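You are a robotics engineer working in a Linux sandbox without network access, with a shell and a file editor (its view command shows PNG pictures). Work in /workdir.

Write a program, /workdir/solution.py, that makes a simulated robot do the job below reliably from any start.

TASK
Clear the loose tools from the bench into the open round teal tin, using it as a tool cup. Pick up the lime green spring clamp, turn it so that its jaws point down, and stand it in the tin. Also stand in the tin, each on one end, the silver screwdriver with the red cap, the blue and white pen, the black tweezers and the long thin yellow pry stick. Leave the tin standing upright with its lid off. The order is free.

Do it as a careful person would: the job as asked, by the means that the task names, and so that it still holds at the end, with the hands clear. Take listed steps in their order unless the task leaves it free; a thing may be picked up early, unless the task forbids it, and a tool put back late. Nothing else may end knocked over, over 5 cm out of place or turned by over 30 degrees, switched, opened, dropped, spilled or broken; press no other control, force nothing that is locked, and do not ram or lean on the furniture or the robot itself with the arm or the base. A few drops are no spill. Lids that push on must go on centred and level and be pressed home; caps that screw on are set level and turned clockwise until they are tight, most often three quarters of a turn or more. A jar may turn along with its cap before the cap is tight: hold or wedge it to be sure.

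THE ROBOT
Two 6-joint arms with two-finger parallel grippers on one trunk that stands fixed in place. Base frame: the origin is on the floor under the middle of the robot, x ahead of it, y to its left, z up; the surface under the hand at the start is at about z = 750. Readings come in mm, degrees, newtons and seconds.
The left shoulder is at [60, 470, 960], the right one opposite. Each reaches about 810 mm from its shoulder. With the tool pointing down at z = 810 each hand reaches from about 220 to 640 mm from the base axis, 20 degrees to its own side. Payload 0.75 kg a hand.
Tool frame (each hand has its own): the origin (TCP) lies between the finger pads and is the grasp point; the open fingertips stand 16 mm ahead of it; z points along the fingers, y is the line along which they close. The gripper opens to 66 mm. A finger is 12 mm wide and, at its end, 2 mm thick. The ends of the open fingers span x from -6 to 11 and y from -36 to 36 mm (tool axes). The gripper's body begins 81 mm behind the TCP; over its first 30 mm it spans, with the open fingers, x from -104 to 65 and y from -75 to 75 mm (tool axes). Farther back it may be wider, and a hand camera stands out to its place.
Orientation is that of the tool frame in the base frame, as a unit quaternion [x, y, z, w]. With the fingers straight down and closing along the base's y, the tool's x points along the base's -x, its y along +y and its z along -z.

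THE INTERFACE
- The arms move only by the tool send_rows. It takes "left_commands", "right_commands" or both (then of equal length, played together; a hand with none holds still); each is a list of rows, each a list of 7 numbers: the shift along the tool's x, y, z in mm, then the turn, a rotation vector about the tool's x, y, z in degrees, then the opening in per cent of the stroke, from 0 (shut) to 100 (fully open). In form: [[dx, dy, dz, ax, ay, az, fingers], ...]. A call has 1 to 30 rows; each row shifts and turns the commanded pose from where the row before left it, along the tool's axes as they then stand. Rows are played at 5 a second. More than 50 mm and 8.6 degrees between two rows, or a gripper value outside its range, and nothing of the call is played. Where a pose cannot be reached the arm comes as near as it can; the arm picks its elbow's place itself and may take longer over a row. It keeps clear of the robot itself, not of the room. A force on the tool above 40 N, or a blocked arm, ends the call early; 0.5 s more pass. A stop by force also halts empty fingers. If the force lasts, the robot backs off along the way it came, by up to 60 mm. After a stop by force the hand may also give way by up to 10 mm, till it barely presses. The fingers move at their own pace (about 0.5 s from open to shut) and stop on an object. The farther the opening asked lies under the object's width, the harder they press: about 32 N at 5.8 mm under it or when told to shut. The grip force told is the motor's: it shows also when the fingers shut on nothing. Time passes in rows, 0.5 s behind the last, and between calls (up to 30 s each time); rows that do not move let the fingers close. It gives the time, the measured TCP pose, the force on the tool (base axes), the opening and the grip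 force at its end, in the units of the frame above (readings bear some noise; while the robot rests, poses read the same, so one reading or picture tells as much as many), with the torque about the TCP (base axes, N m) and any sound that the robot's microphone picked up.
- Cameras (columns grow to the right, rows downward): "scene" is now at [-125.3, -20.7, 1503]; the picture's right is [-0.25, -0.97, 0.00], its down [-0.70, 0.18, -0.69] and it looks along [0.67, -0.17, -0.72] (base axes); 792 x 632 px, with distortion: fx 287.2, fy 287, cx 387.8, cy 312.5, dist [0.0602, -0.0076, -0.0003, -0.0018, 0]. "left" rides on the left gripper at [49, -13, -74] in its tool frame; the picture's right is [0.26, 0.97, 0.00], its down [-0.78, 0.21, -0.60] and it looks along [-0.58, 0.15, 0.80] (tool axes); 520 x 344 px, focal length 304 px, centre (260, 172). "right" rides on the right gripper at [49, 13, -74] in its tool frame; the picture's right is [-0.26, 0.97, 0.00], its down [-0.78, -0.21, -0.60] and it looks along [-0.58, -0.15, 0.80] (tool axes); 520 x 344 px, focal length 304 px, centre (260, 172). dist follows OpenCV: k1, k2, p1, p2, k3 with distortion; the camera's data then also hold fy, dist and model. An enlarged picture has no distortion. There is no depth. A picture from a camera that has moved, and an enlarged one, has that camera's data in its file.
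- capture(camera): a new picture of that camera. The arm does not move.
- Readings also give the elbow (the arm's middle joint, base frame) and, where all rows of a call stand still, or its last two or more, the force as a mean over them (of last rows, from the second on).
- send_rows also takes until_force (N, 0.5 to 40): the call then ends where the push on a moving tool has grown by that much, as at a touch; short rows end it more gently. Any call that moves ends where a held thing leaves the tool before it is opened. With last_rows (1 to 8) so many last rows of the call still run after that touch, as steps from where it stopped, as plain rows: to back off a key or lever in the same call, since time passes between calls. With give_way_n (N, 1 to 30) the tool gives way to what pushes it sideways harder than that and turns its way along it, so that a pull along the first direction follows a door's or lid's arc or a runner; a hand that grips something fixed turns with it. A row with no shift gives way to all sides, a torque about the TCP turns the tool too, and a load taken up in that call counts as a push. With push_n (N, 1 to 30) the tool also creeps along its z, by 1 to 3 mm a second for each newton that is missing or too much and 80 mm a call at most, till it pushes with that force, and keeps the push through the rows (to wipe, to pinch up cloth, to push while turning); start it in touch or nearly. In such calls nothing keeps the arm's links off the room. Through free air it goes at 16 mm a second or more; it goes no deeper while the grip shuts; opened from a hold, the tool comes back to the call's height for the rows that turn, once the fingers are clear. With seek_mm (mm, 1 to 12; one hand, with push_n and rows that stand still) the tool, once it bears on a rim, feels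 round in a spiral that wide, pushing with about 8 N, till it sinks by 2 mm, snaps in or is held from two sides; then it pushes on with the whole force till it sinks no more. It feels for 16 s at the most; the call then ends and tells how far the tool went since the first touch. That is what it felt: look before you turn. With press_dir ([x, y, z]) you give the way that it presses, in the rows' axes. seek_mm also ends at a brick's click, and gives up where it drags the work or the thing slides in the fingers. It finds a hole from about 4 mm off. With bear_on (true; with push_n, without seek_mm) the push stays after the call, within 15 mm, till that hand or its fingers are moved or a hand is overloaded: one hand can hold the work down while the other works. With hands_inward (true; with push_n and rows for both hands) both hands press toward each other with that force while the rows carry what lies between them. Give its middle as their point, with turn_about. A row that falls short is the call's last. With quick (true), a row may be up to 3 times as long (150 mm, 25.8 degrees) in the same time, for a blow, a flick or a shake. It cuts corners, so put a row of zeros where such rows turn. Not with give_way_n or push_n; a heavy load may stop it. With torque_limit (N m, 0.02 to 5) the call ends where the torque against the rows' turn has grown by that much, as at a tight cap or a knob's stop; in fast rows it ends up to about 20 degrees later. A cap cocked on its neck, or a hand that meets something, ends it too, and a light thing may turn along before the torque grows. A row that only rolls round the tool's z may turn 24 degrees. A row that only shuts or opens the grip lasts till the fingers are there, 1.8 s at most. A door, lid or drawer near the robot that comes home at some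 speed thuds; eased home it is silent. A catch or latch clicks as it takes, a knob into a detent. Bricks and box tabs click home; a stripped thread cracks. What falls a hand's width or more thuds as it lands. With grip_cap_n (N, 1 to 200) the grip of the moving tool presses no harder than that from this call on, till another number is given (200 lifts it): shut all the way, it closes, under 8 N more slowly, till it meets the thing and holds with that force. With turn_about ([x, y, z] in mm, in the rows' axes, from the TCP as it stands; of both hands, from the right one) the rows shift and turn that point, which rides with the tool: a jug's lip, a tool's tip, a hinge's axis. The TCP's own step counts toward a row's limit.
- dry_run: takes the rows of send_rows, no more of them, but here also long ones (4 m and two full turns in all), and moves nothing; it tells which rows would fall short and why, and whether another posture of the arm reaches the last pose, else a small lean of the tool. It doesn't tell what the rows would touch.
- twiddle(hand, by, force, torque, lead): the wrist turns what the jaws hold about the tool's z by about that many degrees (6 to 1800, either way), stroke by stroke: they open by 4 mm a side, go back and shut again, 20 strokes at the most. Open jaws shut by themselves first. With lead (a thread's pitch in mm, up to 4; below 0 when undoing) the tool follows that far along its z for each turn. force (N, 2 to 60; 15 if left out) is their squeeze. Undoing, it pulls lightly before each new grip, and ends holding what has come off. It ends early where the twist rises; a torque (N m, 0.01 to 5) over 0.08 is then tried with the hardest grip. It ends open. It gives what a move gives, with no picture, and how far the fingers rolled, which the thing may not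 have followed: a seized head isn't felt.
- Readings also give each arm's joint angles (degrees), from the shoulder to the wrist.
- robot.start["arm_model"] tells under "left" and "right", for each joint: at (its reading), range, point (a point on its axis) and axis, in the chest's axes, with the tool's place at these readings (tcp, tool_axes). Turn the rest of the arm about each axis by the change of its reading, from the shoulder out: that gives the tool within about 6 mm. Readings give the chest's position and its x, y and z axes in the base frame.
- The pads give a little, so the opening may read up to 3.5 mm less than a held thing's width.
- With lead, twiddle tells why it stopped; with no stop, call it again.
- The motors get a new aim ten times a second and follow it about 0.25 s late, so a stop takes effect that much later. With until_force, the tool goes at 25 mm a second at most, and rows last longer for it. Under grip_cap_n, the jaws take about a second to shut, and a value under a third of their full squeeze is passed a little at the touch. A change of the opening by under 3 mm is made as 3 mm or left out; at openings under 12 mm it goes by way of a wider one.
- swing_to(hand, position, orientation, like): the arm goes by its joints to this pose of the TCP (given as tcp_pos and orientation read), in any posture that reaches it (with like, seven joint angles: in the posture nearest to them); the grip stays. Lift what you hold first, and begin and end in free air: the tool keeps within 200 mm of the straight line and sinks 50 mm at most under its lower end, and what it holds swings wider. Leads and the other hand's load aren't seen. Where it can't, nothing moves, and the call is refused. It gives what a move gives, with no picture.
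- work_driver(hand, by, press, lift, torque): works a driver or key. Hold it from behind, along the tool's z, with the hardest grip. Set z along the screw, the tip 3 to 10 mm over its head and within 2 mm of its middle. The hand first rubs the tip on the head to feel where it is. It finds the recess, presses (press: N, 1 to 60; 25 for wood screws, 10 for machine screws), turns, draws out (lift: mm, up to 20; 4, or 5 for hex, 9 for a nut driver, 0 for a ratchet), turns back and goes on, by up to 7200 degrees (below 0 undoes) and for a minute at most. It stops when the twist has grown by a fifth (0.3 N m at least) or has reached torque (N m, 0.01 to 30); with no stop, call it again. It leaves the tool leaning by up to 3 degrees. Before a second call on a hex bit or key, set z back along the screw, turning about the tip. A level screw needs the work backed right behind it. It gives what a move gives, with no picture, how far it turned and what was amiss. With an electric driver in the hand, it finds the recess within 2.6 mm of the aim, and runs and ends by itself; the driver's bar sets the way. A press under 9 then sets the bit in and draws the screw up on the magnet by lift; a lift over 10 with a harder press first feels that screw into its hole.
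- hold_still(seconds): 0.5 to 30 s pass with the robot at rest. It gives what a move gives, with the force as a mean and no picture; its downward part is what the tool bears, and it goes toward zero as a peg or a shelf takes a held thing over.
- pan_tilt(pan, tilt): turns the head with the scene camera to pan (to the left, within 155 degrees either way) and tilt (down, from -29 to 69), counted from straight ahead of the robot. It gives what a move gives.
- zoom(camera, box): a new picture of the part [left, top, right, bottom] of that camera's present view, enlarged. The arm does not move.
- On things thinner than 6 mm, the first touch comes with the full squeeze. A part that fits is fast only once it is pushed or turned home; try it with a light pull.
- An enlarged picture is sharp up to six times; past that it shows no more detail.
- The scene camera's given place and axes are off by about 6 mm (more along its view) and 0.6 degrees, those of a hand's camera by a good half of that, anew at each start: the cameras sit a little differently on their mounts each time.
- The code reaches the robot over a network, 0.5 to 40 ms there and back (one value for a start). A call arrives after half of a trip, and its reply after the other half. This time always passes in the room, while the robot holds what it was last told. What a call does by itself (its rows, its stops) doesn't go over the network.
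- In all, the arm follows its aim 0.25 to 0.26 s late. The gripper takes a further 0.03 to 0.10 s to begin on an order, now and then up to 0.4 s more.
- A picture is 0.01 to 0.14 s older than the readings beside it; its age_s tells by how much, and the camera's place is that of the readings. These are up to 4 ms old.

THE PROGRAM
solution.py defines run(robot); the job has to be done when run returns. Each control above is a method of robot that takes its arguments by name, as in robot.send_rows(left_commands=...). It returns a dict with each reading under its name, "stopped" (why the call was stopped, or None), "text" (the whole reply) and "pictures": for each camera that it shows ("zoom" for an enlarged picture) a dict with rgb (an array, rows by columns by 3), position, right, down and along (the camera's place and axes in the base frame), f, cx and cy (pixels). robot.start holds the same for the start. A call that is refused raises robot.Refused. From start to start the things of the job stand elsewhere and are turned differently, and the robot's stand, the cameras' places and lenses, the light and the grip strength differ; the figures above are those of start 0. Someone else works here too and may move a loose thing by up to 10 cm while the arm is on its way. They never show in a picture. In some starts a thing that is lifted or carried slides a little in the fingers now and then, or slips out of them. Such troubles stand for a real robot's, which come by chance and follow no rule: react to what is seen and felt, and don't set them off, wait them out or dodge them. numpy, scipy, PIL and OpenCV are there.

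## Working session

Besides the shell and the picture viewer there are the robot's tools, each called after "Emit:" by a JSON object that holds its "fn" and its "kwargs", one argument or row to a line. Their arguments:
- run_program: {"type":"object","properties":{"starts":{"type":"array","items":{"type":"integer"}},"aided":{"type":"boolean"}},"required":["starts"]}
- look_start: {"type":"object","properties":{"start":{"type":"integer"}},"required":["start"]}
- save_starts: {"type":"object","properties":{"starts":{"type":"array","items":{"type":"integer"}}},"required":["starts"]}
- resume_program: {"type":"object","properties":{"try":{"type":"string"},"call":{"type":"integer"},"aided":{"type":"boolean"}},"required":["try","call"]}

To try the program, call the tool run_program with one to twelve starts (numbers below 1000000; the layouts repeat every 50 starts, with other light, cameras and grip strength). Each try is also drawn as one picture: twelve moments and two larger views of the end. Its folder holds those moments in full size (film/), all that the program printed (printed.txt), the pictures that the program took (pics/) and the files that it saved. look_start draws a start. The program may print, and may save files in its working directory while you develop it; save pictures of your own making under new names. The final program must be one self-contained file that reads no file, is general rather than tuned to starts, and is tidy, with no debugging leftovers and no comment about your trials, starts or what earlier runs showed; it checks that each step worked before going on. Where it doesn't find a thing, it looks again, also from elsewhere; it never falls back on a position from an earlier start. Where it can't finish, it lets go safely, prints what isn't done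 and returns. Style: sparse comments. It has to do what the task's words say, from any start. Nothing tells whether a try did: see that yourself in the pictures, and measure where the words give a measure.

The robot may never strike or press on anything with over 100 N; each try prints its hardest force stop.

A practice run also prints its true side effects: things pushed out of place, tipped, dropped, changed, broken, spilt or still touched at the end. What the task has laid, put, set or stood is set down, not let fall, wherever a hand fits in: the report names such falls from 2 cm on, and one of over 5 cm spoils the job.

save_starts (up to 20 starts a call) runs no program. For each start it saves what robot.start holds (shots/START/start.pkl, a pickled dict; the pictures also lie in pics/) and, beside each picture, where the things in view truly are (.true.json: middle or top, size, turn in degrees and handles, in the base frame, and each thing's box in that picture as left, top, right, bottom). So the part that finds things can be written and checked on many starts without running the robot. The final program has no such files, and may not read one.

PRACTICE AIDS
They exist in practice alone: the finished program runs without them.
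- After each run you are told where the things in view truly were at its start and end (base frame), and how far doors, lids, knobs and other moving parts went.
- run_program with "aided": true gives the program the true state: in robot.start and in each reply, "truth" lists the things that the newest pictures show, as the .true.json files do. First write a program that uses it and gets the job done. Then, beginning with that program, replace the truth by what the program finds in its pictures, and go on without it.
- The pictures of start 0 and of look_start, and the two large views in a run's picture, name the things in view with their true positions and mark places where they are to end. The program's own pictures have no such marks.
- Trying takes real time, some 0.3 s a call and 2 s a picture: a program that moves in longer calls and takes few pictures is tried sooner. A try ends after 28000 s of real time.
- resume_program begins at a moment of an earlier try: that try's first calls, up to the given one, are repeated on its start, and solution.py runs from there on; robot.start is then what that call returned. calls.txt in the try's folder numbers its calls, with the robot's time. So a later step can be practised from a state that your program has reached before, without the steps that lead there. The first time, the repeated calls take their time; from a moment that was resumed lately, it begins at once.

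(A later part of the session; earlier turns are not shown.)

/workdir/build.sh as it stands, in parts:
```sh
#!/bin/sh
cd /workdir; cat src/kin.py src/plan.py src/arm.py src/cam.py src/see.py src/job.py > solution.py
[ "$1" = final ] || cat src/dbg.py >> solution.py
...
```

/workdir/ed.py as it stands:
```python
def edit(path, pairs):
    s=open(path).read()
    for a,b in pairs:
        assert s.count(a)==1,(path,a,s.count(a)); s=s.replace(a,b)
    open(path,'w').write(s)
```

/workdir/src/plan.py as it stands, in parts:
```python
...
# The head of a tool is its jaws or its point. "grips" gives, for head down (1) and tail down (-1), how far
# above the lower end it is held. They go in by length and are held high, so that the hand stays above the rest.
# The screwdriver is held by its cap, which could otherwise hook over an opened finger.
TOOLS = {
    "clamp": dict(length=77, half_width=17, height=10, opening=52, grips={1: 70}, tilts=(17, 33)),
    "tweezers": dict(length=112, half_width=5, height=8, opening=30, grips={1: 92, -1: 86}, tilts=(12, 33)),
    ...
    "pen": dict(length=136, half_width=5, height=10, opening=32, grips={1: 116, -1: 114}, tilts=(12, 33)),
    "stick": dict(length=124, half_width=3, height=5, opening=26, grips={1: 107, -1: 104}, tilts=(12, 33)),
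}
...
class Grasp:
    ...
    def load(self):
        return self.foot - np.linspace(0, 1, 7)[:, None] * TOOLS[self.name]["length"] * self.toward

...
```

View /workdir/v/a.png

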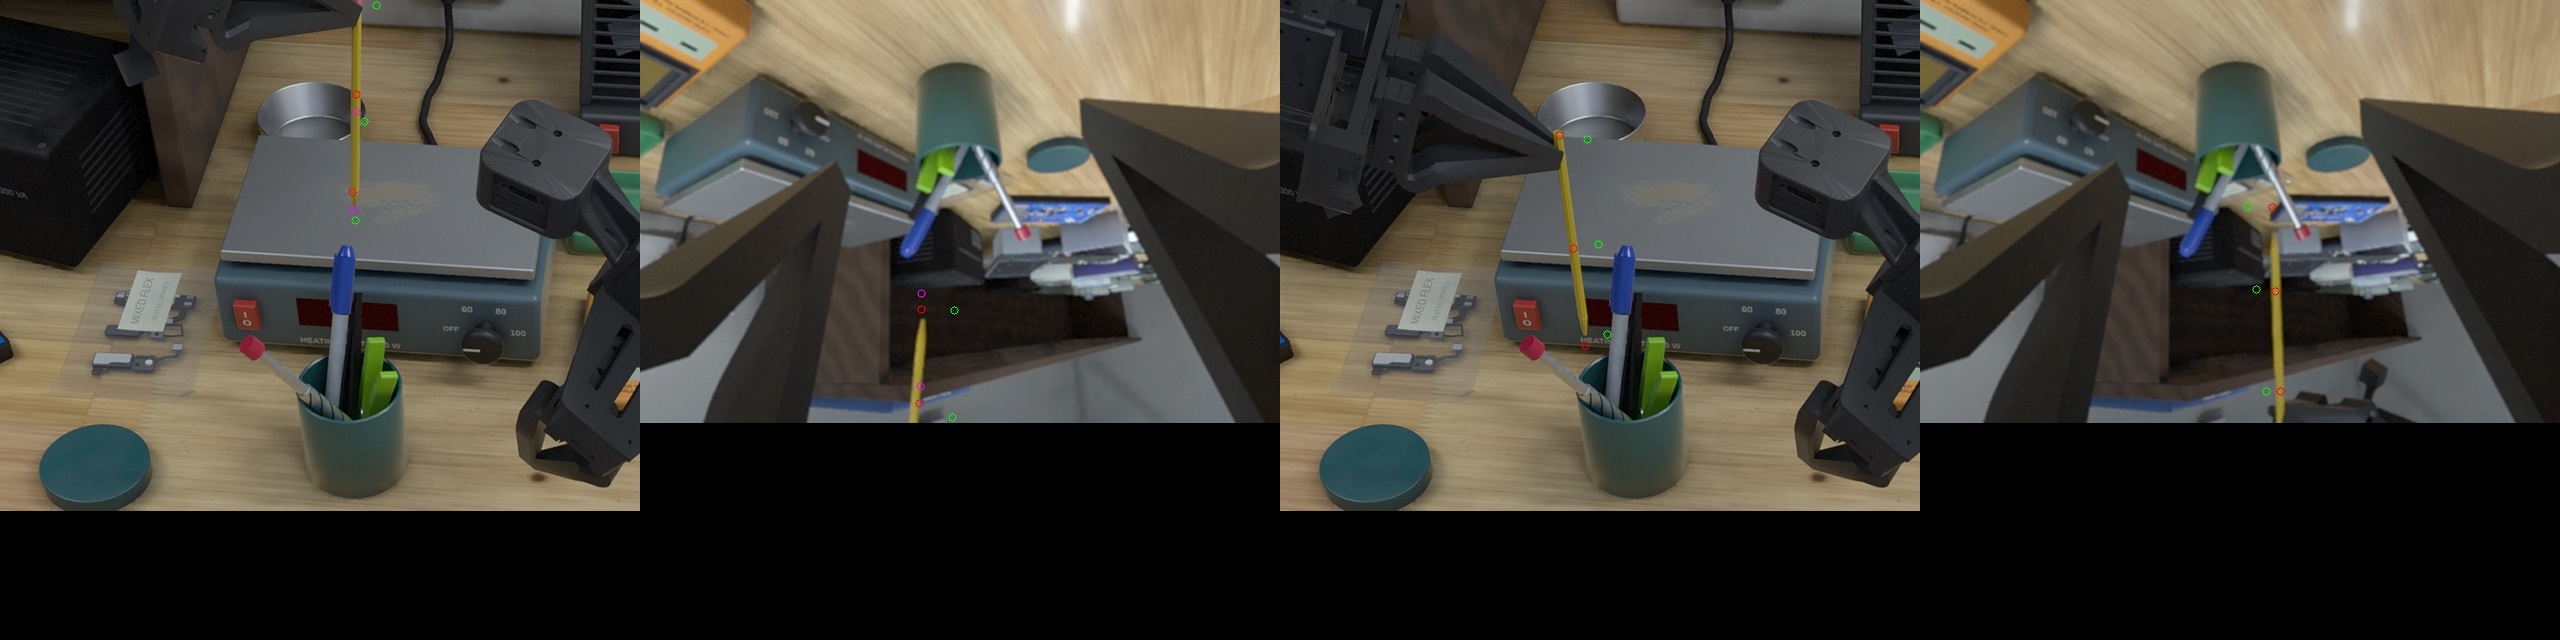

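```bash
cd /workdir && cat > t44.py <<'EOF'
import glob,pickle,sys,numpy as np,collections
C=collections.Counter()
for f in sorted(glob.glob('/workdir/runs/0[234]*/meta.pkl')):
    try: M=pickle.load(open(f,'rb'))
    except Exception: continue
    end=[l.split()[4] for l in open(f.replace('meta.pkl','log.txt')) if ' PICK tweezers' in l]
    S=set()
    for m in M:
        for t in m['truth']:
            if t['name']=='black tweezers' and 'foot_top_z' in t and 790<t['centre'][2]<800 and t['foot_top_z'][0]<765:
                S.add((end[-1],t['centre'][2],*t['foot_top_z'],t['tilt']))
    C.update(S)
for k,v in sorted(C.items()):
    if k[3]-k[2]<=93: print(k,v)
EOF
python t44.py
```

```text
Traceback (most recent call last):
  File "/workdir/t44.py", line 11, in <module>
    S.add((end[-1],t['centre'][2],*t['foot_top_z'],t['tilt']))
           ~~~^^^^
IndexError: list index out of range
```

```bash
cd /workdir && sed -i "s/if ' PICK tweezers' in l\]/if ' PICK tweezers' in l] or ['?']/" t44.py && python t44.py
```

```text
('?', 798.0, 752.0, 844.0, 51) 1
('?', 798.0, 752.0, 844.0, 89) 1
('?', 798.0, 752.0, 844.0, 90) 2
('?', 798.0, 752.0, 844.0, 93) 1
('?', 798.0, 752.0, 845.0, 52) 1
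('[-1.0', 798.0, 752.0, 844.0, 84) 1
('[-1.0', 798.0, 752.0, 844.0, 85) 1
('[-1.0', 798.0, 752.0, 844.0, 86) 1
('[-1.0', 798.0, 752.0, 844.0, 88) 2
('[-1.0', 798.0, 752.0, 844.0, 89) 3
('[-1.0', 798.0, 752.0, 844.0, 90) 7
('[-1.0', 798.0, 752.0, 844.0, 91) 2
('[-1.0', 798.0, 752.0, 844.0, 92) 1
('[-1.0', 798.0, 752.0, 845.0, 91) 1
('[1.0', 798.0, 752.0, 844.0, 51) 10
('[1.0', 798.0, 752.0, 844.0, 52) 1
('[1.0', 798.0, 752.0, 844.0, 129) 2
('[1.0', 798.0, 752.0, 845.0, 51) 1
('[1.0', 798.0, 752.0, 845.0, 52) 11
('[1.0', 798.0, 752.0, 845.0, 128) 2
('[1.0', 799.0, 752.0, 845.0, 52) 2
```

```bash
cd /workdir && cat > e44.py <<'EOF'
from ed import edit
edit('src/plan.py', [('grips={1: 107, -1: 104}', 'grips={1: 113, -1: 108}'),
("""# above the lower end it is held. They go in by length and are held high, so that the hand stays above the rest.
# The screwdriver is held by its cap, which could otherwise hook over an opened finger.
""", """# above the lower end it is held. They go in by length and are held high, so that the hand stays above the rest.
# The thin stick comes last, so that the others keep it from slanting across the whole tin.
# The screwdriver is held by its cap, which could otherwise hook over an opened finger.
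""")])
EOF
PYTHONPATH=. python e44.py && ./build.sh
```

```text
(no output)
```

Emit:
{"fn": "run_program", "kwargs": {
  "starts": [277704,85,88,90,93,97,252,259,263,270]
}}

```text
start 277704: the program ran to its end; ended at 572 s after 475 calls; force stops 0; side effects: none; picture: runs/045_start277704/film.png
truly, at the start (base frame, mm): lime spring clamp middle [523.0, -205.0, 755.0], turned -126.0 degrees; teal tin top [555.0, 61.0, 754.0], turned -148.0 degrees; red capped screwdriver middle [404.0, 115.0, 755.0], turned -9.0 degrees; blue pen middle [425.0, -247.0, 755.0], turned 43.0 degrees; black tweezers middle [591.0, 216.0, 754.0], turned 159.0 degrees; yellow pry stick middle [391.0, 343.0, 752.0], turned 45.0 degrees; red capped screwdriver swivel middle [469.0, 105.0, 755.0], turned to -0.0 degrees (shut 0.0, open 360.0); teal tin lid middle [550.0, 330.0, 755.0], turned -90.0 degrees; black tweezers leg middle [593.0, 220.0, 754.0], turned to -0.0 degrees (shut 0.0, open 4.0); teal tin middle [555.0, 61.0, 781.0], turned -148.0 degrees; heating plate switch middle [663.0, 260.0, 782.0], turned to -9.0 degrees (shut -9.0, open 9.0); clamp arm middle [510.0, -196.0, 755.0], turned to -0.0 degrees (shut 0.0, open 28.0); heat dial middle [653.0, 114.0, 779.0], turned to 0.0 degrees (shut 0.0, open 180.0); shielded earpiece speaker middle [647.0, 330.0, 754.0], turned -88.0 degrees; clear mixed flex bag middle [673.0, 332.0, 754.0]; slim earpiece speaker middle [675.0, 331.0, 753.0], turned -91.0 degrees
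truly, at the end (base frame, mm): lime spring clamp middle [565.0, 47.0, 792.0], turned -57.0 degrees; teal tin top [555.0, 61.0, 754.0], turned -147.0 degrees; red capped screwdriver middle [567.0, 64.0, 802.0], turned -1.0 degrees; blue pen middle [573.0, 73.0, 813.0], turned -5.0 degrees; black tweezers middle [568.0, 56.0, 800.0], turned -2.0 degrees; yellow pry stick middle [542.0, 74.0, 805.0], turned 92.0 degrees; squeezed glue tube middle [498.0, 594.0, 757.0], turned -90.0 degrees; teal tin lid middle [550.0, 330.0, 755.0], turned -90.0 degrees; pink pick middle [592.0, 620.0, 761.0], turned -28.0 degrees; right white box middle [592.0, 632.0, 778.0], turned -93.0 degrees; blue test board middle [623.0, 494.0, 757.0], turned -44.0 degrees; white film scrap middle [521.0, 740.0, 763.0], turned -60.0 degrees; curing button middle [670.0, -490.0, 813.0], slid to -0.0 (shut 0.0, open 2.0); large foam tray middle [521.0, 749.0, 761.0], turned -95.0 degrees; removed phone display middle [624.0, 669.0, 807.0], turned -128.0 degrees; white tablet frame middle [511.0, 753.0, 753.0], turned -96.0 degrees
truly, parts that move: red capped screwdriver swivel turns from 0 (shut) to 360 (open) degrees: -0 at the start, -8.2 to 19.1 on the way, 19.1 at the end; black tweezers leg turns from 0 (shut) to 4 (open) degrees: -0 at the start, -0 to 3.9 on the way, -0 at the end; heating plate switch turns from -9 (shut) to 9 (open) degrees: -9 at the start, -9 to -9 on the way, -9 at the end; clamp arm turns from 0 (shut) to 28 (open) degrees: -0 at the start, -0 to 28 on the way, -0 at the end; heat dial turns from 0 (shut) to 180 (open) degrees: 0 at the start, 0 to 0 on the way, 0 at the end; test button slides from 0 (shut) to 2 (open) mm: -0 at the start, -0 to -0 on the way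, -0 at the end; curing button slides from 0 (shut) to 2 (open) mm: -0 at the start, -0 to -0 on the way, -0 at the end; cleaner start button slides from 0 (shut) to 2 (open) mm: -0 at the start, -0 to -0 on the way, -0 at the end

start 85: the program ran to its end; ended at 491 s after 406 calls; force stops 0; side effects: none; picture: runs/045_start85/film.png
truly, at the start (base frame, mm): lime spring clamp middle [495.0, -100.0, 755.0], turned 112.0 degrees; teal tin top [490.0, 54.0, 754.0], turned -35.0 degrees; red capped screwdriver middle [449.0, 159.0, 755.0], turned -178.0 degrees; blue pen middle [371.0, -239.0, 755.0], turned 102.0 degrees; black tweezers middle [580.0, 232.0, 754.0], turned -167.0 degrees; yellow pry stick middle [420.0, 212.0, 752.0], turned -31.0 degrees; clamp arm middle [510.0, -94.0, 755.0], turned to -0.0 degrees (shut 0.0, open 28.0); teal tin middle [490.0, 54.0, 781.0], turned -35.0 degrees; red capped screwdriver swivel middle [384.0, 157.0, 755.0], turned to -0.0 degrees (shut 0.0, open 360.0); glue brush middle [620.0, -112.0, 754.0], turned -90.0 degrees; test button middle [645.0, -25.0, 773.0], slid to -0.0 (shut 0.0, open 2.0); logic board middle [635.0, -210.0, 751.0], turned -86.0 degrees; black tweezers leg middle [579.0, 236.0, 754.0], turned to -0.0 degrees (shut 0.0, open 4.0); teal tin lid middle [550.0, 330.0, 755.0], turned -90.0 degrees; logic board middle [635.0, -285.0, 751.0], turned -95.0 degrees; speaker tester middle [675.0, 5.0, 763.0], turned -90.0 degrees
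truly, at the end (base frame, mm): lime spring clamp middle [521.0, 54.0, 792.0], turned -48.0 degrees; teal tin top [509.0, 66.0, 754.0], turned -40.0 degrees; red capped screwdriver middle [520.0, 77.0, 803.0], turned 3.0 degrees; blue pen middle [511.0, 57.0, 818.0], turned 138.0 degrees; black tweezers middle [523.0, 64.0, 800.0], turned 13.0 degrees; yellow pry stick middle [502.0, 58.0, 814.0], turned 175.0 degrees; squeezed glue tube middle [498.0, 594.0, 757.0], turned -90.0 degrees; teal tin lid middle [550.0, 330.0, 755.0], turned -90.0 degrees; pink pick middle [592.0, 620.0, 761.0], turned -28.0 degrees; right white box middle [592.0, 631.0, 778.0], turned -93.0 degrees; blue test board middle [623.0, 494.0, 757.0], turned -45.0 degrees; white film scrap middle [522.0, 740.0, 763.0], turned -60.0 degrees; curing button middle [670.0, -490.0, 813.0], slid to -0.0 (shut 0.0, open 2.0); large foam tray middle [521.0, 748.0, 761.0], turned -95.0 degrees; removed phone display middle [624.0, 669.0, 807.0], turned -128.0 degrees; white tablet frame middle [511.0, 753.0, 753.0], turned -96.0 degrees
truly, parts that move: clamp arm turns from 0 (shut) to 28 (open) degrees: -0 at the start, -0 to 28 on the way, -0 at the end; red capped screwdriver swivel turns from 0 (shut) to 360 (open) degrees: -0 at the start, -1 to 0.3 on the way, -0.7 at the end; test button slides from 0 (shut) to 2 (open) mm: -0 at the start, -0 to -0 on the way, -0 at the end; black tweezers leg turns from 0 (shut) to 4 (open) degrees: -0 at the start, -0 to 3.9 on the way, -0 at the end; curing button slides from 0 (shut) to 2 (open) mm: -0 at the start, -0 to -0 on the way, -0 at the end; heat dial turns from 0 (shut) to 180 (open) degrees: 0 at the start, 0 to 0 on the way, 0 at the end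; heating plate switch turns from -9 (shut) to 9 (open) degrees: -9 at the start, -9 to -9 on the way, -9 at the end; cleaner start button slides from 0 (shut) to 2 (open) mm: -0 at the start, -0 to -0 on the way, -0 at the end

start 88: the program ran to its end; ended at 469 s after 392 calls; force stops 1, the hardest at 40 N; side effects: none; picture: runs/045_start88/film.png
truly, at the start (base frame, mm): lime spring clamp middle [552.0, -114.0, 755.0], turned 180.0 degrees; teal tin top [496.0, 29.0, 754.0], turned 16.0 degrees; red capped screwdriver middle [435.0, 187.0, 755.0], turned -98.0 degrees; blue pen middle [445.0, -194.0, 755.0], turned 53.0 degrees; black tweezers middle [562.0, 216.0, 754.0], turned 29.0 degrees; yellow pry stick middle [478.0, 283.0, 752.0], turned 103.0 degrees; red capped screwdriver swivel middle [426.0, 123.0, 755.0], turned to -0.0 degrees (shut 0.0, open 360.0); black tweezers leg middle [564.0, 212.0, 754.0], turned to -0.0 degrees (shut 0.0, open 4.0); teal tin lid middle [550.0, 380.0, 755.0], turned -90.0 degrees; teal tin middle [496.0, 29.0, 781.0], turned 16.0 degrees; heating plate switch middle [663.0, 310.0, 782.0], turned to -9.0 degrees (shut -9.0, open 9.0); heat dial middle [653.0, 164.0, 779.0], turned to 0.0 degrees (shut 0.0, open 180.0); shielded earpiece speaker middle [647.0, 380.0, 754.0], turned -88.0 degrees; clear mixed flex bag middle [673.0, 382.0, 754.0]; slim earpiece speaker middle [675.0, 381.0, 753.0], turned -91.0 degrees; heating plate middle [735.0, 230.0, 784.0], turned -90.0 degrees
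truly, at the end (base frame, mm): lime spring clamp middle [494.0, 40.0, 792.0], turned 96.0 degrees; teal tin top [499.0, 26.0, 754.0], turned 16.0 degrees; red capped screwdriver middle [510.0, 19.0, 802.0], turned 0.0 degrees; blue pen middle [477.0, 20.0, 815.0], turned -119.0 degrees; black tweezers middle [508.0, 27.0, 798.0], turned -176.0 degrees; yellow pry stick middle [513.0, 12.0, 806.0], turned 1.0 degrees; squeezed glue tube middle [498.0, 644.0, 757.0], turned -90.0 degrees; teal tin lid middle [550.0, 380.0, 755.0], turned -90.0 degrees; blue test board middle [623.0, 544.0, 757.0], turned -45.0 degrees; pink pick middle [592.0, 670.0, 761.0], turned -28.0 degrees; curing button middle [670.0, -440.0, 813.0], slid to -0.0 (shut 0.0, open 2.0); right white box middle [592.0, 681.0, 778.0], turned -93.0 degrees; shielded earpiece speaker middle [647.0, 380.0, 754.0], turned -88.0 degrees; removed phone display middle [624.0, 719.0, 807.0], turned -128.0 degrees; glue pot lid middle [638.0, -303.0, 766.0], turned -90.0 degrees
truly, parts that move: red capped screwdriver swivel turns from 0 (shut) to 360 (open) degrees: -0 at the start, -19.2 to 1.5 on the way, 1.5 at the end; black tweezers leg turns from 0 (shut) to 4 (open) degrees: -0 at the start, -0 to 3.9 on the way, 0.1 at the end; heating plate switch turns from -9 (shut) to 9 (open) degrees: -9 at the start, -9 to -9 on the way, -9 at the end; heat dial turns from 0 (shut) to 180 (open) degrees: 0 at the start, 0 to 0 on the way, 0 at the end; curing button slides from 0 (shut) to 2 (open) mm: -0 at the start, -0 to -0 on the way, -0 at the end; clamp arm turns from 0 (shut) to 28 (open) degrees: -0 at the start, -0 to 28 on the way, -0 at the end; test button slides from 0 (shut) to 2 (open) mm: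 -0 at the start, -0 to -0 on the way, -0 at the end; cleaner lid turns from 0 (shut) to 105 (open) degrees: -0 at the start, -0 to -0 on the way, -0 at the end

start 90: the program ran to its end; ended at 664 s after 531 calls; force stops 0; side effects: none; picture: runs/045_start90/film.png
truly, at the start (base frame, mm): lime spring clamp middle [453.0, -124.0, 755.0], turned 13.0 degrees; teal tin top [593.0, -106.0, 754.0], turned 46.0 degrees; red capped screwdriver middle [457.0, -9.0, 755.0], turned 50.0 degrees; blue pen middle [579.0, -246.0, 755.0], turned 92.0 degrees; black tweezers middle [632.0, 150.0, 754.0], turned -14.0 degrees; yellow pry stick middle [464.0, 241.0, 752.0], turned 105.0 degrees; clamp arm middle [457.0, -139.0, 755.0], turned to -0.0 degrees (shut 0.0, open 28.0); red capped screwdriver swivel middle [499.0, 41.0, 755.0], turned to -0.0 degrees (shut 0.0, open 360.0); teal tin middle [593.0, -106.0, 781.0], turned 46.0 degrees; teal tin lid middle [600.0, 280.0, 755.0], turned -90.0 degrees; black tweezers leg middle [630.0, 146.0, 754.0], turned to -0.0 degrees (shut 0.0, open 4.0); glue brush middle [670.0, -162.0, 754.0], turned -90.0 degrees; logic board middle [685.0, -260.0, 751.0], turned -86.0 degrees; test button middle [695.0, -75.0, 773.0], slid to -0.0 (shut 0.0, open 2.0)
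truly, at the end (base frame, mm): lime spring clamp middle [590.0, -93.0, 791.0], turned 98.0 degrees; teal tin top [593.0, -105.0, 754.0], turned 45.0 degrees; red capped screwdriver middle [606.0, -113.0, 803.0], turned 11.0 degrees; blue pen middle [576.0, -117.0, 810.0], turned 69.0 degrees; black tweezers middle [601.0, -104.0, 800.0], turned 5.0 degrees; yellow pry stick middle [609.0, -119.0, 808.0], turned 11.0 degrees; small glue cap middle [475.0, 579.0, 751.0], turned -90.0 degrees; squeezed glue tube middle [548.0, 544.0, 757.0], turned -90.0 degrees; white film scrap middle [571.0, 690.0, 763.0], turned -60.0 degrees; large foam tray middle [571.0, 698.0, 761.0], turned -95.0 degrees; white tablet frame middle [561.0, 703.0, 753.0], turned -96.0 degrees; pink pick middle [642.0, 570.0, 761.0], turned -28.0 degrees; right white box middle [642.0, 581.0, 778.0], turned -93.0 degrees; white film scrap middle [596.0, 688.0, 763.0], turned -62.0 degrees; teal tin lid middle [600.0, 280.0, 755.0], turned -90.0 degrees; purple pick case middle [662.0, 558.0, 758.0], turned -93.0 degrees
truly, parts that move: clamp arm turns from 0 (shut) to 28 (open) degrees: -0 at the start, -0 to 28 on the way, -0 at the end; red capped screwdriver swivel turns from 0 (shut) to 360 (open) degrees: -0 at the start, -18.5 to 1.1 on the way, -18.5 at the end; black tweezers leg turns from 0 (shut) to 4 (open) degrees: -0 at the start, -0 to 3.9 on the way, -0 at the end; test button slides from 0 (shut) to 2 (open) mm: -0 at the start, -0 to -0 on the way, -0 at the end; heat dial turns from 0 (shut) to 180 (open) degrees: 0 at the start, 0 to 0 on the way, 0 at the end; cleaner lid turns from 0 (shut) to 105 (open) degrees: -0 at the start, -0 to -0 on the way, -0 at the end; cleaner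 start button slides from 0 (shut) to 2 (open) mm: -0 at the start, -0 to -0 on the way, -0 at the end; heating plate switch turns from -9 (shut) to 9 (open) degrees: -9 at the start, -9 to -9 on the way, -9 at the end

start 93: the program ran to its end; ended at 689 s after 532 calls; force stops 0; side effects: none; picture: runs/045_start93/film.png
truly, at the start (base frame, mm): lime spring clamp middle [410.0, 66.0, 755.0], turned -120.0 degrees; teal tin top [549.0, 163.0, 754.0], turned 133.0 degrees; red capped screwdriver middle [347.0, 68.0, 755.0], turned 100.0 degrees; blue pen middle [339.0, -88.0, 755.0], turned -52.0 degrees; black tweezers middle [345.0, 181.0, 754.0], turned 31.0 degrees; yellow pry stick middle [416.0, 178.0, 752.0], turned -90.0 degrees; clamp arm middle [395.0, 73.0, 755.0], turned to -0.0 degrees (shut 0.0, open 28.0); black tweezers leg middle [347.0, 177.0, 754.0], turned to -0.0 degrees (shut 0.0, open 4.0); teal tin lid middle [500.0, 330.0, 755.0], turned -90.0 degrees; glue brush middle [570.0, -112.0, 754.0], turned -90.0 degrees; test button middle [595.0, -25.0, 773.0], slid to -0.0 (shut 0.0, open 2.0); teal tin middle [549.0, 163.0, 781.0], turned 133.0 degrees; heating plate switch middle [613.0, 260.0, 782.0], turned to -9.0 degrees (shut -9.0, open 9.0); shielded earpiece speaker middle [597.0, 330.0, 754.0], turned -88.0 degrees; speaker tester middle [625.0, 5.0, 763.0], turned -90.0 degrees; heat dial middle [603.0, 114.0, 779.0], turned to 0.0 degrees (shut 0.0, open 180.0)
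truly, at the end (base frame, mm): lime spring clamp middle [396.0, 74.0, 753.0], turned -91.0 degrees; teal tin top [546.0, 163.0, 754.0], turned 133.0 degrees; red capped screwdriver middle [558.0, 164.0, 801.0], turned -8.0 degrees; blue pen middle [564.0, 173.0, 810.0], turned 175.0 degrees; black tweezers middle [557.0, 156.0, 800.0], turned -14.0 degrees; yellow pry stick middle [557.0, 147.0, 804.0], turned -19.0 degrees; squeezed glue tube middle [448.0, 594.0, 757.0], turned -90.0 degrees; teal tin lid middle [500.0, 330.0, 755.0], turned -90.0 degrees; pink pick middle [542.0, 620.0, 761.0], turned -28.0 degrees; right white box middle [542.0, 632.0, 778.0], turned -93.0 degrees; blue test board middle [573.0, 494.0, 757.0], turned -44.0 degrees; curing button middle [620.0, -490.0, 813.0], slid to -0.0 (shut 0.0, open 2.0); removed phone display middle [574.0, 669.0, 807.0], turned -128.0 degrees; white film scrap middle [471.0, 740.0, 763.0], turned -60.0 degrees; glue pot lid middle [588.0, -353.0, 766.0], turned -90.0 degrees; large foam tray middle [471.0, 749.0, 761.0], turned -95.0 degrees
truly, parts that move: clamp arm turns from 0 (shut) to 28 (open) degrees: -0 at the start, -0 to -0 on the way, -0 at the end; black tweezers leg turns from 0 (shut) to 4 (open) degrees: -0 at the start, -0 to 3.9 on the way, -0 at the end; test button slides from 0 (shut) to 2 (open) mm: -0 at the start, -0 to -0 on the way, -0 at the end; heating plate switch turns from -9 (shut) to 9 (open) degrees: -9 at the start, -9 to -9 on the way, -9 at the end; heat dial turns from 0 (shut) to 180 (open) degrees: 0 at the start, 0 to 0 on the way, 0 at the end; curing button slides from 0 (shut) to 2 (open) mm: -0 at the start, -0 to -0 on the way, -0 at the end; red capped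 screwdriver swivel turns from 0 (shut) to 360 (open) degrees: -0 at the start, -0 to 34.7 on the way, 34.7 at the end
clamp: it is not in the fingers
clamp: it is not in the fingers
clamp: it is not in the fingers
clamp: the hand is not over it
clamp: the hand is not over it
clamp: it is out of reach that way
Not done: standing the clamp in the tin.

start 97: the program ran to its end; ended at 823 s after 646 calls; force stops 0; side effects: none; picture: runs/045_start97/film.png
truly, at the start (base frame, mm): lime spring clamp middle [613.0, -112.0, 755.0], turned -92.0 degrees; teal tin top [604.0, 163.0, 754.0], turned -41.0 degrees; red capped screwdriver middle [471.0, 18.0, 755.0], turned 14.0 degrees; blue pen middle [500.0, -110.0, 755.0], turned 27.0 degrees; black tweezers middle [644.0, 276.0, 754.0], turned -38.0 degrees; yellow pry stick middle [420.0, 258.0, 752.0], turned 83.0 degrees; teal tin middle [604.0, 163.0, 781.0], turned -41.0 degrees; clamp arm middle [597.0, -112.0, 755.0], turned to -0.0 degrees (shut 0.0, open 28.0); teal tin lid middle [600.0, 380.0, 755.0], turned -90.0 degrees; black tweezers leg middle [640.0, 272.0, 754.0], turned to -0.0 degrees (shut 0.0, open 4.0); heat dial middle [703.0, 164.0, 779.0], turned to 0.0 degrees (shut 0.0, open 180.0); glue brush middle [670.0, -62.0, 754.0], turned -90.0 degrees; heating plate switch middle [713.0, 310.0, 782.0], turned to -9.0 degrees (shut -9.0, open 9.0)
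truly, at the end (base frame, mm): lime spring clamp middle [625.0, 163.0, 791.0], turned 15.0 degrees; teal tin top [607.0, 162.0, 754.0], turned -39.0 degrees; red capped screwdriver middle [599.0, 173.0, 802.0], turned 95.0 degrees; blue pen middle [588.0, 171.0, 813.0], turned -73.0 degrees; black tweezers middle [617.0, 173.0, 800.0], turned -172.0 degrees; yellow pry stick middle [619.0, 178.0, 806.0], turned 5.0 degrees; squeezed glue tube middle [548.0, 644.0, 757.0], turned -90.0 degrees; teal tin lid middle [600.0, 380.0, 755.0], turned -90.0 degrees; red capped screwdriver swivel middle [595.0, 212.0, 854.0], turned to -62.3 degrees (shut 0.0, open 360.0); blue test board middle [673.0, 544.0, 757.0], turned -44.0 degrees
truly, parts that move: clamp arm turns from 0 (shut) to 28 (open) degrees: -0 at the start, -0 to 28 on the way, -0 at the end; black tweezers leg turns from 0 (shut) to 4 (open) degrees: -0 at the start, -0 to 3.9 on the way, -0 at the end; heat dial turns from 0 (shut) to 180 (open) degrees: 0 at the start, 0 to 0 on the way, 0 at the end; heating plate switch turns from -9 (shut) to 9 (open) degrees: -9 at the start, -9 to -9 on the way, -9 at the end; test button slides from 0 (shut) to 2 (open) mm: -0 at the start, -0 to -0 on the way, -0 at the end; red capped screwdriver swivel turns from 0 (shut) to 360 (open) degrees: -0 at the start, -62.3 to 0.4 on the way, -62.3 at the end; cleaner start button slides from 0 (shut) to 2 (open) mm: -0 at the start, -0 to -0 on the way, -0 at the end; curing button slides from 0 (shut) to 2 (open) mm: -0 at the start, -0 to -0 on the way, -0 at the end
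tweezers: it is not in the fingers

start 252: the program ran to its end; ended at 556 s after 437 calls; force stops 0; side effects: none; picture: runs/045_start252/film.png
truly, at the start (base frame, mm): lime spring clamp middle [543.0, -166.0, 755.0], turned 56.0 degrees; teal tin top [533.0, 45.0, 754.0], turned -128.0 degrees; red capped screwdriver middle [416.0, 32.0, 755.0], turned -27.0 degrees; blue pen middle [391.0, -76.0, 755.0], turned 63.0 degrees; black tweezers middle [406.0, 161.0, 754.0], turned 55.0 degrees; yellow pry stick middle [551.0, 170.0, 752.0], turned -84.0 degrees; clamp arm middle [556.0, -175.0, 755.0], turned to -0.0 degrees (shut 0.0, open 28.0); red capped screwdriver swivel middle [474.0, 3.0, 755.0], turned to -0.0 degrees (shut 0.0, open 360.0); black tweezers leg middle [410.0, 158.0, 754.0], turned to -0.0 degrees (shut 0.0, open 4.0); glue brush middle [620.0, -162.0, 754.0], turned -90.0 degrees; teal tin middle [533.0, 45.0, 781.0], turned -128.0 degrees; test button middle [645.0, -75.0, 773.0], slid to -0.0 (shut 0.0, open 2.0); logic board middle [635.0, -260.0, 751.0], turned -86.0 degrees; logic board middle [635.0, -335.0, 751.0], turned -95.0 degrees; charging pad middle [695.0, -168.0, 755.0], turned -90.0 degrees; teal tin lid middle [550.0, 280.0, 755.0], turned -90.0 degrees
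truly, at the end (base frame, mm): lime spring clamp middle [526.0, 60.0, 792.0], turned 83.0 degrees; teal tin top [533.0, 46.0, 754.0], turned -128.0 degrees; red capped screwdriver middle [546.0, 42.0, 802.0], turned 14.0 degrees; blue pen middle [551.0, 34.0, 813.0], turned -165.0 degrees; black tweezers middle [542.0, 48.0, 799.0], turned -169.0 degrees; yellow pry stick middle [517.0, 29.0, 810.0], turned 97.0 degrees; small glue cap middle [425.0, 579.0, 751.0], turned -90.0 degrees; squeezed glue tube middle [498.0, 544.0, 757.0], turned -90.0 degrees; pink pick middle [592.0, 570.0, 761.0], turned -28.0 degrees; right white box middle [592.0, 581.0, 778.0], turned -93.0 degrees; large foam tray middle [521.0, 698.0, 761.0], turned -95.0 degrees; white tablet frame middle [511.0, 703.0, 753.0], turned -96.0 degrees; removed phone display middle [624.0, 619.0, 807.0], turned -128.0 degrees; purple pick case middle [612.0, 558.0, 758.0], turned -93.0 degrees; teal tin lid middle [550.0, 280.0, 755.0], turned -90.0 degrees; blue test board middle [623.0, 444.0, 757.0], turned -45.0 degrees
truly, parts that move: clamp arm turns from 0 (shut) to 28 (open) degrees: -0 at the start, -0 to 28 on the way, -0 at the end; red capped screwdriver swivel turns from 0 (shut) to 360 (open) degrees: -0 at the start, -43.3 to 5.4 on the way, -39.1 at the end; black tweezers leg turns from 0 (shut) to 4 (open) degrees: -0 at the start, -0 to 3.9 on the way, -0 at the end; test button slides from 0 (shut) to 2 (open) mm: -0 at the start, -0 to -0 on the way, -0 at the end; curing button slides from 0 (shut) to 2 (open) mm: -0 at the start, -0 to -0 on the way, -0 at the end; heat dial turns from 0 (shut) to 180 (open) degrees: 0 at the start, 0 to 0 on the way, 0 at the end; cleaner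 start button slides from 0 (shut) to 2 (open) mm: -0 at the start, -0 to -0 on the way, -0 at the end; heating plate switch turns from -9 (shut) to 9 (open) degrees: -9 at the start, -9 to -9 on the way, -9 at the end

start 259: the program ran to its end; ended at 669 s after 533 calls; force stops 0; side effects: none; picture: runs/045_start259/film.png
truly, at the start (base frame, mm): lime spring clamp middle [549.0, -87.0, 755.0], turned -151.0 degrees; teal tin top [608.0, 66.0, 754.0], turned 86.0 degrees; red capped screwdriver middle [478.0, 95.0, 755.0], turned 28.0 degrees; blue pen middle [571.0, -178.0, 755.0], turned -168.0 degrees; black tweezers middle [642.0, 279.0, 754.0], turned -179.0 degrees; yellow pry stick middle [525.0, 341.0, 752.0], turned 84.0 degrees; clamp arm middle [541.0, -73.0, 755.0], turned to -0.0 degrees (shut 0.0, open 28.0); teal tin middle [608.0, 66.0, 781.0], turned 86.0 degrees; teal tin lid middle [600.0, 330.0, 755.0], turned -90.0 degrees; black tweezers leg middle [642.0, 283.0, 754.0], turned to -0.0 degrees (shut 0.0, open 4.0); glue brush middle [670.0, -112.0, 754.0], turned -90.0 degrees; test button middle [695.0, -25.0, 773.0], slid to -0.0 (shut 0.0, open 2.0); heating plate switch middle [713.0, 260.0, 782.0], turned to -9.0 degrees (shut -9.0, open 9.0); logic board middle [685.0, -210.0, 751.0], turned -86.0 degrees
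truly, at the end (base frame, mm): lime spring clamp middle [622.0, 60.0, 792.0], turned -49.0 degrees; teal tin top [608.0, 65.0, 754.0], turned 87.0 degrees; red capped screwdriver middle [596.0, 76.0, 803.0], turned 97.0 degrees; blue pen middle [624.0, 76.0, 810.0], turned -176.0 degrees; black tweezers middle [619.0, 67.0, 802.0], turned -178.0 degrees; yellow pry stick middle [620.0, 83.0, 807.0], turned 7.0 degrees; small glue cap middle [475.0, 629.0, 751.0], turned -90.0 degrees; squeezed glue tube middle [548.0, 594.0, 757.0], turned -90.0 degrees; teal tin lid middle [600.0, 330.0, 755.0], turned -90.0 degrees; pink pick middle [642.0, 620.0, 761.0], turned -28.0 degrees; right white box middle [642.0, 632.0, 778.0], turned -93.0 degrees; large foam tray middle [571.0, 749.0, 761.0], turned -95.0 degrees; blue test board middle [673.0, 494.0, 757.0], turned -44.0 degrees; white tablet frame middle [561.0, 753.0, 753.0], turned -96.0 degrees
truly, parts that move: clamp arm turns from 0 (shut) to 28 (open) degrees: -0 at the start, -0 to 28 on the way, -0 at the end; black tweezers leg turns from 0 (shut) to 4 (open) degrees: -0 at the start, -0 to 3.9 on the way, 0 at the end; test button slides from 0 (shut) to 2 (open) mm: -0 at the start, -0 to -0 on the way, -0 at the end; heating plate switch turns from -9 (shut) to 9 (open) degrees: -9 at the start, -9 to -9 on the way, -9 at the end; heat dial turns from 0 (shut) to 180 (open) degrees: 0 at the start, 0 to 0 on the way, 0 at the end; red capped screwdriver swivel turns from 0 (shut) to 360 (open) degrees: -0 at the start, -22.3 to -0 on the way, -22.3 at the end; cleaner start button slides from 0 (shut) to 2 (open) mm: -0 at the start, -0 to -0 on the way, -0 at the end; cleaner lid turns from 0 (shut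) to 105 (open) degrees: -0 at the start, -0 to -0 on the way, -0 at the end

start 263: the program ran to its end; ended at 589 s after 480 calls; force stops 0; side effects: none; picture: runs/045_start263/film.png
truly, at the start (base frame, mm): lime spring clamp middle [509.0, -127.0, 755.0], turned -11.0 degrees; teal tin top [413.0, 84.0, 754.0], turned 123.0 degrees; red capped screwdriver middle [330.0, 20.0, 755.0], turned 84.0 degrees; blue pen middle [402.0, -76.0, 755.0], turned 165.0 degrees; black tweezers middle [464.0, 169.0, 754.0], turned -163.0 degrees; yellow pry stick middle [343.0, 339.0, 752.0], turned -16.0 degrees; black tweezers leg middle [463.0, 173.0, 754.0], turned to -0.0 degrees (shut 0.0, open 4.0); teal tin middle [413.0, 84.0, 781.0], turned 123.0 degrees; teal tin lid middle [500.0, 330.0, 755.0], turned -90.0 degrees; red capped screwdriver swivel middle [337.0, 85.0, 755.0], turned to -0.0 degrees (shut 0.0, open 360.0); heating plate switch middle [613.0, 260.0, 782.0], turned to -9.0 degrees (shut -9.0, open 9.0); heat dial middle [603.0, 114.0, 779.0], turned to 0.0 degrees (shut 0.0, open 180.0); shielded earpiece speaker middle [597.0, 330.0, 754.0], turned -88.0 degrees; clear mixed flex bag middle [623.0, 332.0, 754.0]; clamp arm middle [506.0, -142.0, 755.0], turned to -0.0 degrees (shut 0.0, open 28.0); slim earpiece speaker middle [625.0, 331.0, 753.0], turned -91.0 degrees
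truly, at the end (base frame, mm): lime spring clamp middle [401.0, 94.0, 792.0], turned 90.0 degrees; red capped screwdriver middle [400.0, 86.0, 808.0], turned 91.0 degrees; blue pen middle [391.0, 94.0, 821.0], turned 89.0 degrees; black tweezers middle [419.0, 86.0, 799.0], turned -158.0 degrees; yellow pry stick middle [431.0, 79.0, 808.0], turned 44.0 degrees; squeezed glue tube middle [448.0, 594.0, 757.0], turned -90.0 degrees; teal tin lid middle [500.0, 330.0, 755.0], turned -90.0 degrees; pink pick middle [542.0, 620.0, 761.0], turned -28.0 degrees; right white box middle [542.0, 631.0, 778.0], turned -93.0 degrees; blue test board middle [573.0, 494.0, 757.0], turned -45.0 degrees; curing button middle [620.0, -490.0, 813.0], slid to -0.0 (shut 0.0, open 2.0); removed phone display middle [574.0, 669.0, 807.0], turned -128.0 degrees; white film scrap middle [472.0, 740.0, 763.0], turned -60.0 degrees; large foam tray middle [471.0, 748.0, 761.0], turned -95.0 degrees; glue pot lid middle [588.0, -353.0, 766.0], turned -90.0 degrees; white film scrap middle [496.0, 739.0, 763.0], turned -62.0 degrees
truly, parts that move: black tweezers leg turns from 0 (shut) to 4 (open) degrees: -0 at the start, -0 to 3.9 on the way, -0 at the end; red capped screwdriver swivel turns from 0 (shut) to 360 (open) degrees: -0 at the start, -20.6 to 6.3 on the way, -19.5 at the end; heating plate switch turns from -9 (shut) to 9 (open) degrees: -9 at the start, -9 to -9 on the way, -9 at the end; heat dial turns from 0 (shut) to 180 (open) degrees: 0 at the start, 0 to 0 on the way, 0 at the end; clamp arm turns from 0 (shut) to 28 (open) degrees: -0 at the start, -0 to 28 on the way, -0 at the end; test button slides from 0 (shut) to 2 (open) mm: -0 at the start, -0 to -0 on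 the way, -0 at the end; curing button slides from 0 (shut) to 2 (open) mm: -0 at the start, -0 to -0 on the way, -0 at the end; cleaner start button slides from 0 (shut) to 2 (open) mm: -0 at the start, -0 to -0 on the way, -0 at the end

start 270: the program ran to its end; ended at 667 s after 539 calls; force stops 0; side effects: none; picture: runs/045_start270/film.png
truly, at the start (base frame, mm): lime spring clamp middle [545.0, -49.0, 755.0], turned -90.0 degrees; teal tin top [457.0, 96.0, 754.0], turned 4.0 degrees; red capped screwdriver middle [326.0, 94.0, 754.0], turned 119.0 degrees; blue pen middle [353.0, -184.0, 755.0], turned 72.0 degrees; black tweezers middle [549.0, 128.0, 754.0], turned -117.0 degrees; yellow pry stick middle [418.0, 211.0, 752.0], turned -14.0 degrees; teal tin lid middle [500.0, 330.0, 755.0], turned -90.0 degrees; heating plate switch middle [613.0, 260.0, 782.0], turned to -9.0 degrees (shut -9.0, open 9.0); teal tin middle [457.0, 96.0, 781.0], turned 4.0 degrees; shielded earpiece speaker middle [597.0, 330.0, 754.0], turned -88.0 degrees; black tweezers leg middle [545.0, 130.0, 754.0], turned to -0.0 degrees (shut 0.0, open 4.0); clear mixed flex bag middle [623.0, 332.0, 754.0]; slim earpiece speaker middle [625.0, 331.0, 753.0], turned -91.0 degrees; heat dial middle [603.0, 114.0, 779.0], turned to 0.0 degrees (shut 0.0, open 180.0); charging port middle [646.0, 332.0, 754.0], turned 91.0 degrees; heating plate middle [685.0, 180.0, 784.0], turned -90.0 degrees
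truly, at the end (base frame, mm): lime spring clamp middle [468.0, 90.0, 792.0], turned -86.0 degrees; teal tin top [455.0, 100.0, 754.0], turned 2.0 degrees; red capped screwdriver middle [451.0, 113.0, 802.0], turned 78.0 degrees; blue pen middle [439.0, 84.0, 816.0], turned -87.0 degrees; black tweezers middle [468.0, 98.0, 800.0], turned 157.0 degrees; yellow pry stick middle [475.0, 104.0, 806.0], turned 151.0 degrees; squeezed glue tube middle [448.0, 594.0, 757.0], turned -90.0 degrees; teal tin lid middle [500.0, 330.0, 755.0], turned -90.0 degrees; pink pick middle [542.0, 620.0, 761.0], turned -28.0 degrees; right white box middle [542.0, 632.0, 778.0], turned -93.0 degrees; blue test board middle [573.0, 494.0, 757.0], turned -44.0 degrees; curing button middle [620.0, -490.0, 813.0], slid to -0.0 (shut 0.0, open 2.0); removed phone display middle [574.0, 669.0, 807.0], turned -128.0 degrees; white film scrap middle [471.0, 740.0, 763.0], turned -60.0 degrees; glue pot lid middle [588.0, -353.0, 766.0], turned -90.0 degrees; large foam tray middle [471.0, 749.0, 761.0], turned -95.0 degrees
truly, parts that move: heating plate switch turns from -9 (shut) to 9 (open) degrees: -9 at the start, -9 to -9 on the way, -9 at the end; black tweezers leg turns from 0 (shut) to 4 (open) degrees: -0 at the start, -0 to 3.9 on the way, -0 at the end; heat dial turns from 0 (shut) to 180 (open) degrees: 0 at the start, 0 to 0 on the way, 0 at the end; clamp arm turns from 0 (shut) to 28 (open) degrees: -0 at the start, -0 to 28 on the way, -0 at the end; test button slides from 0 (shut) to 2 (open) mm: -0 at the start, -0 to -0 on the way, -0 at the end; curing button slides from 0 (shut) to 2 (open) mm: -0 at the start, -0 to -0 on the way, -0 at the end; cleaner start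 button slides from 0 (shut) to 2 (open) mm: -0 at the start, -0 to -0 on the way, -0 at the end; cleaner lid turns from 0 (shut) to 105 (open) degrees: -0 at the start, -0 to -0 on the way, -0 at the end
```

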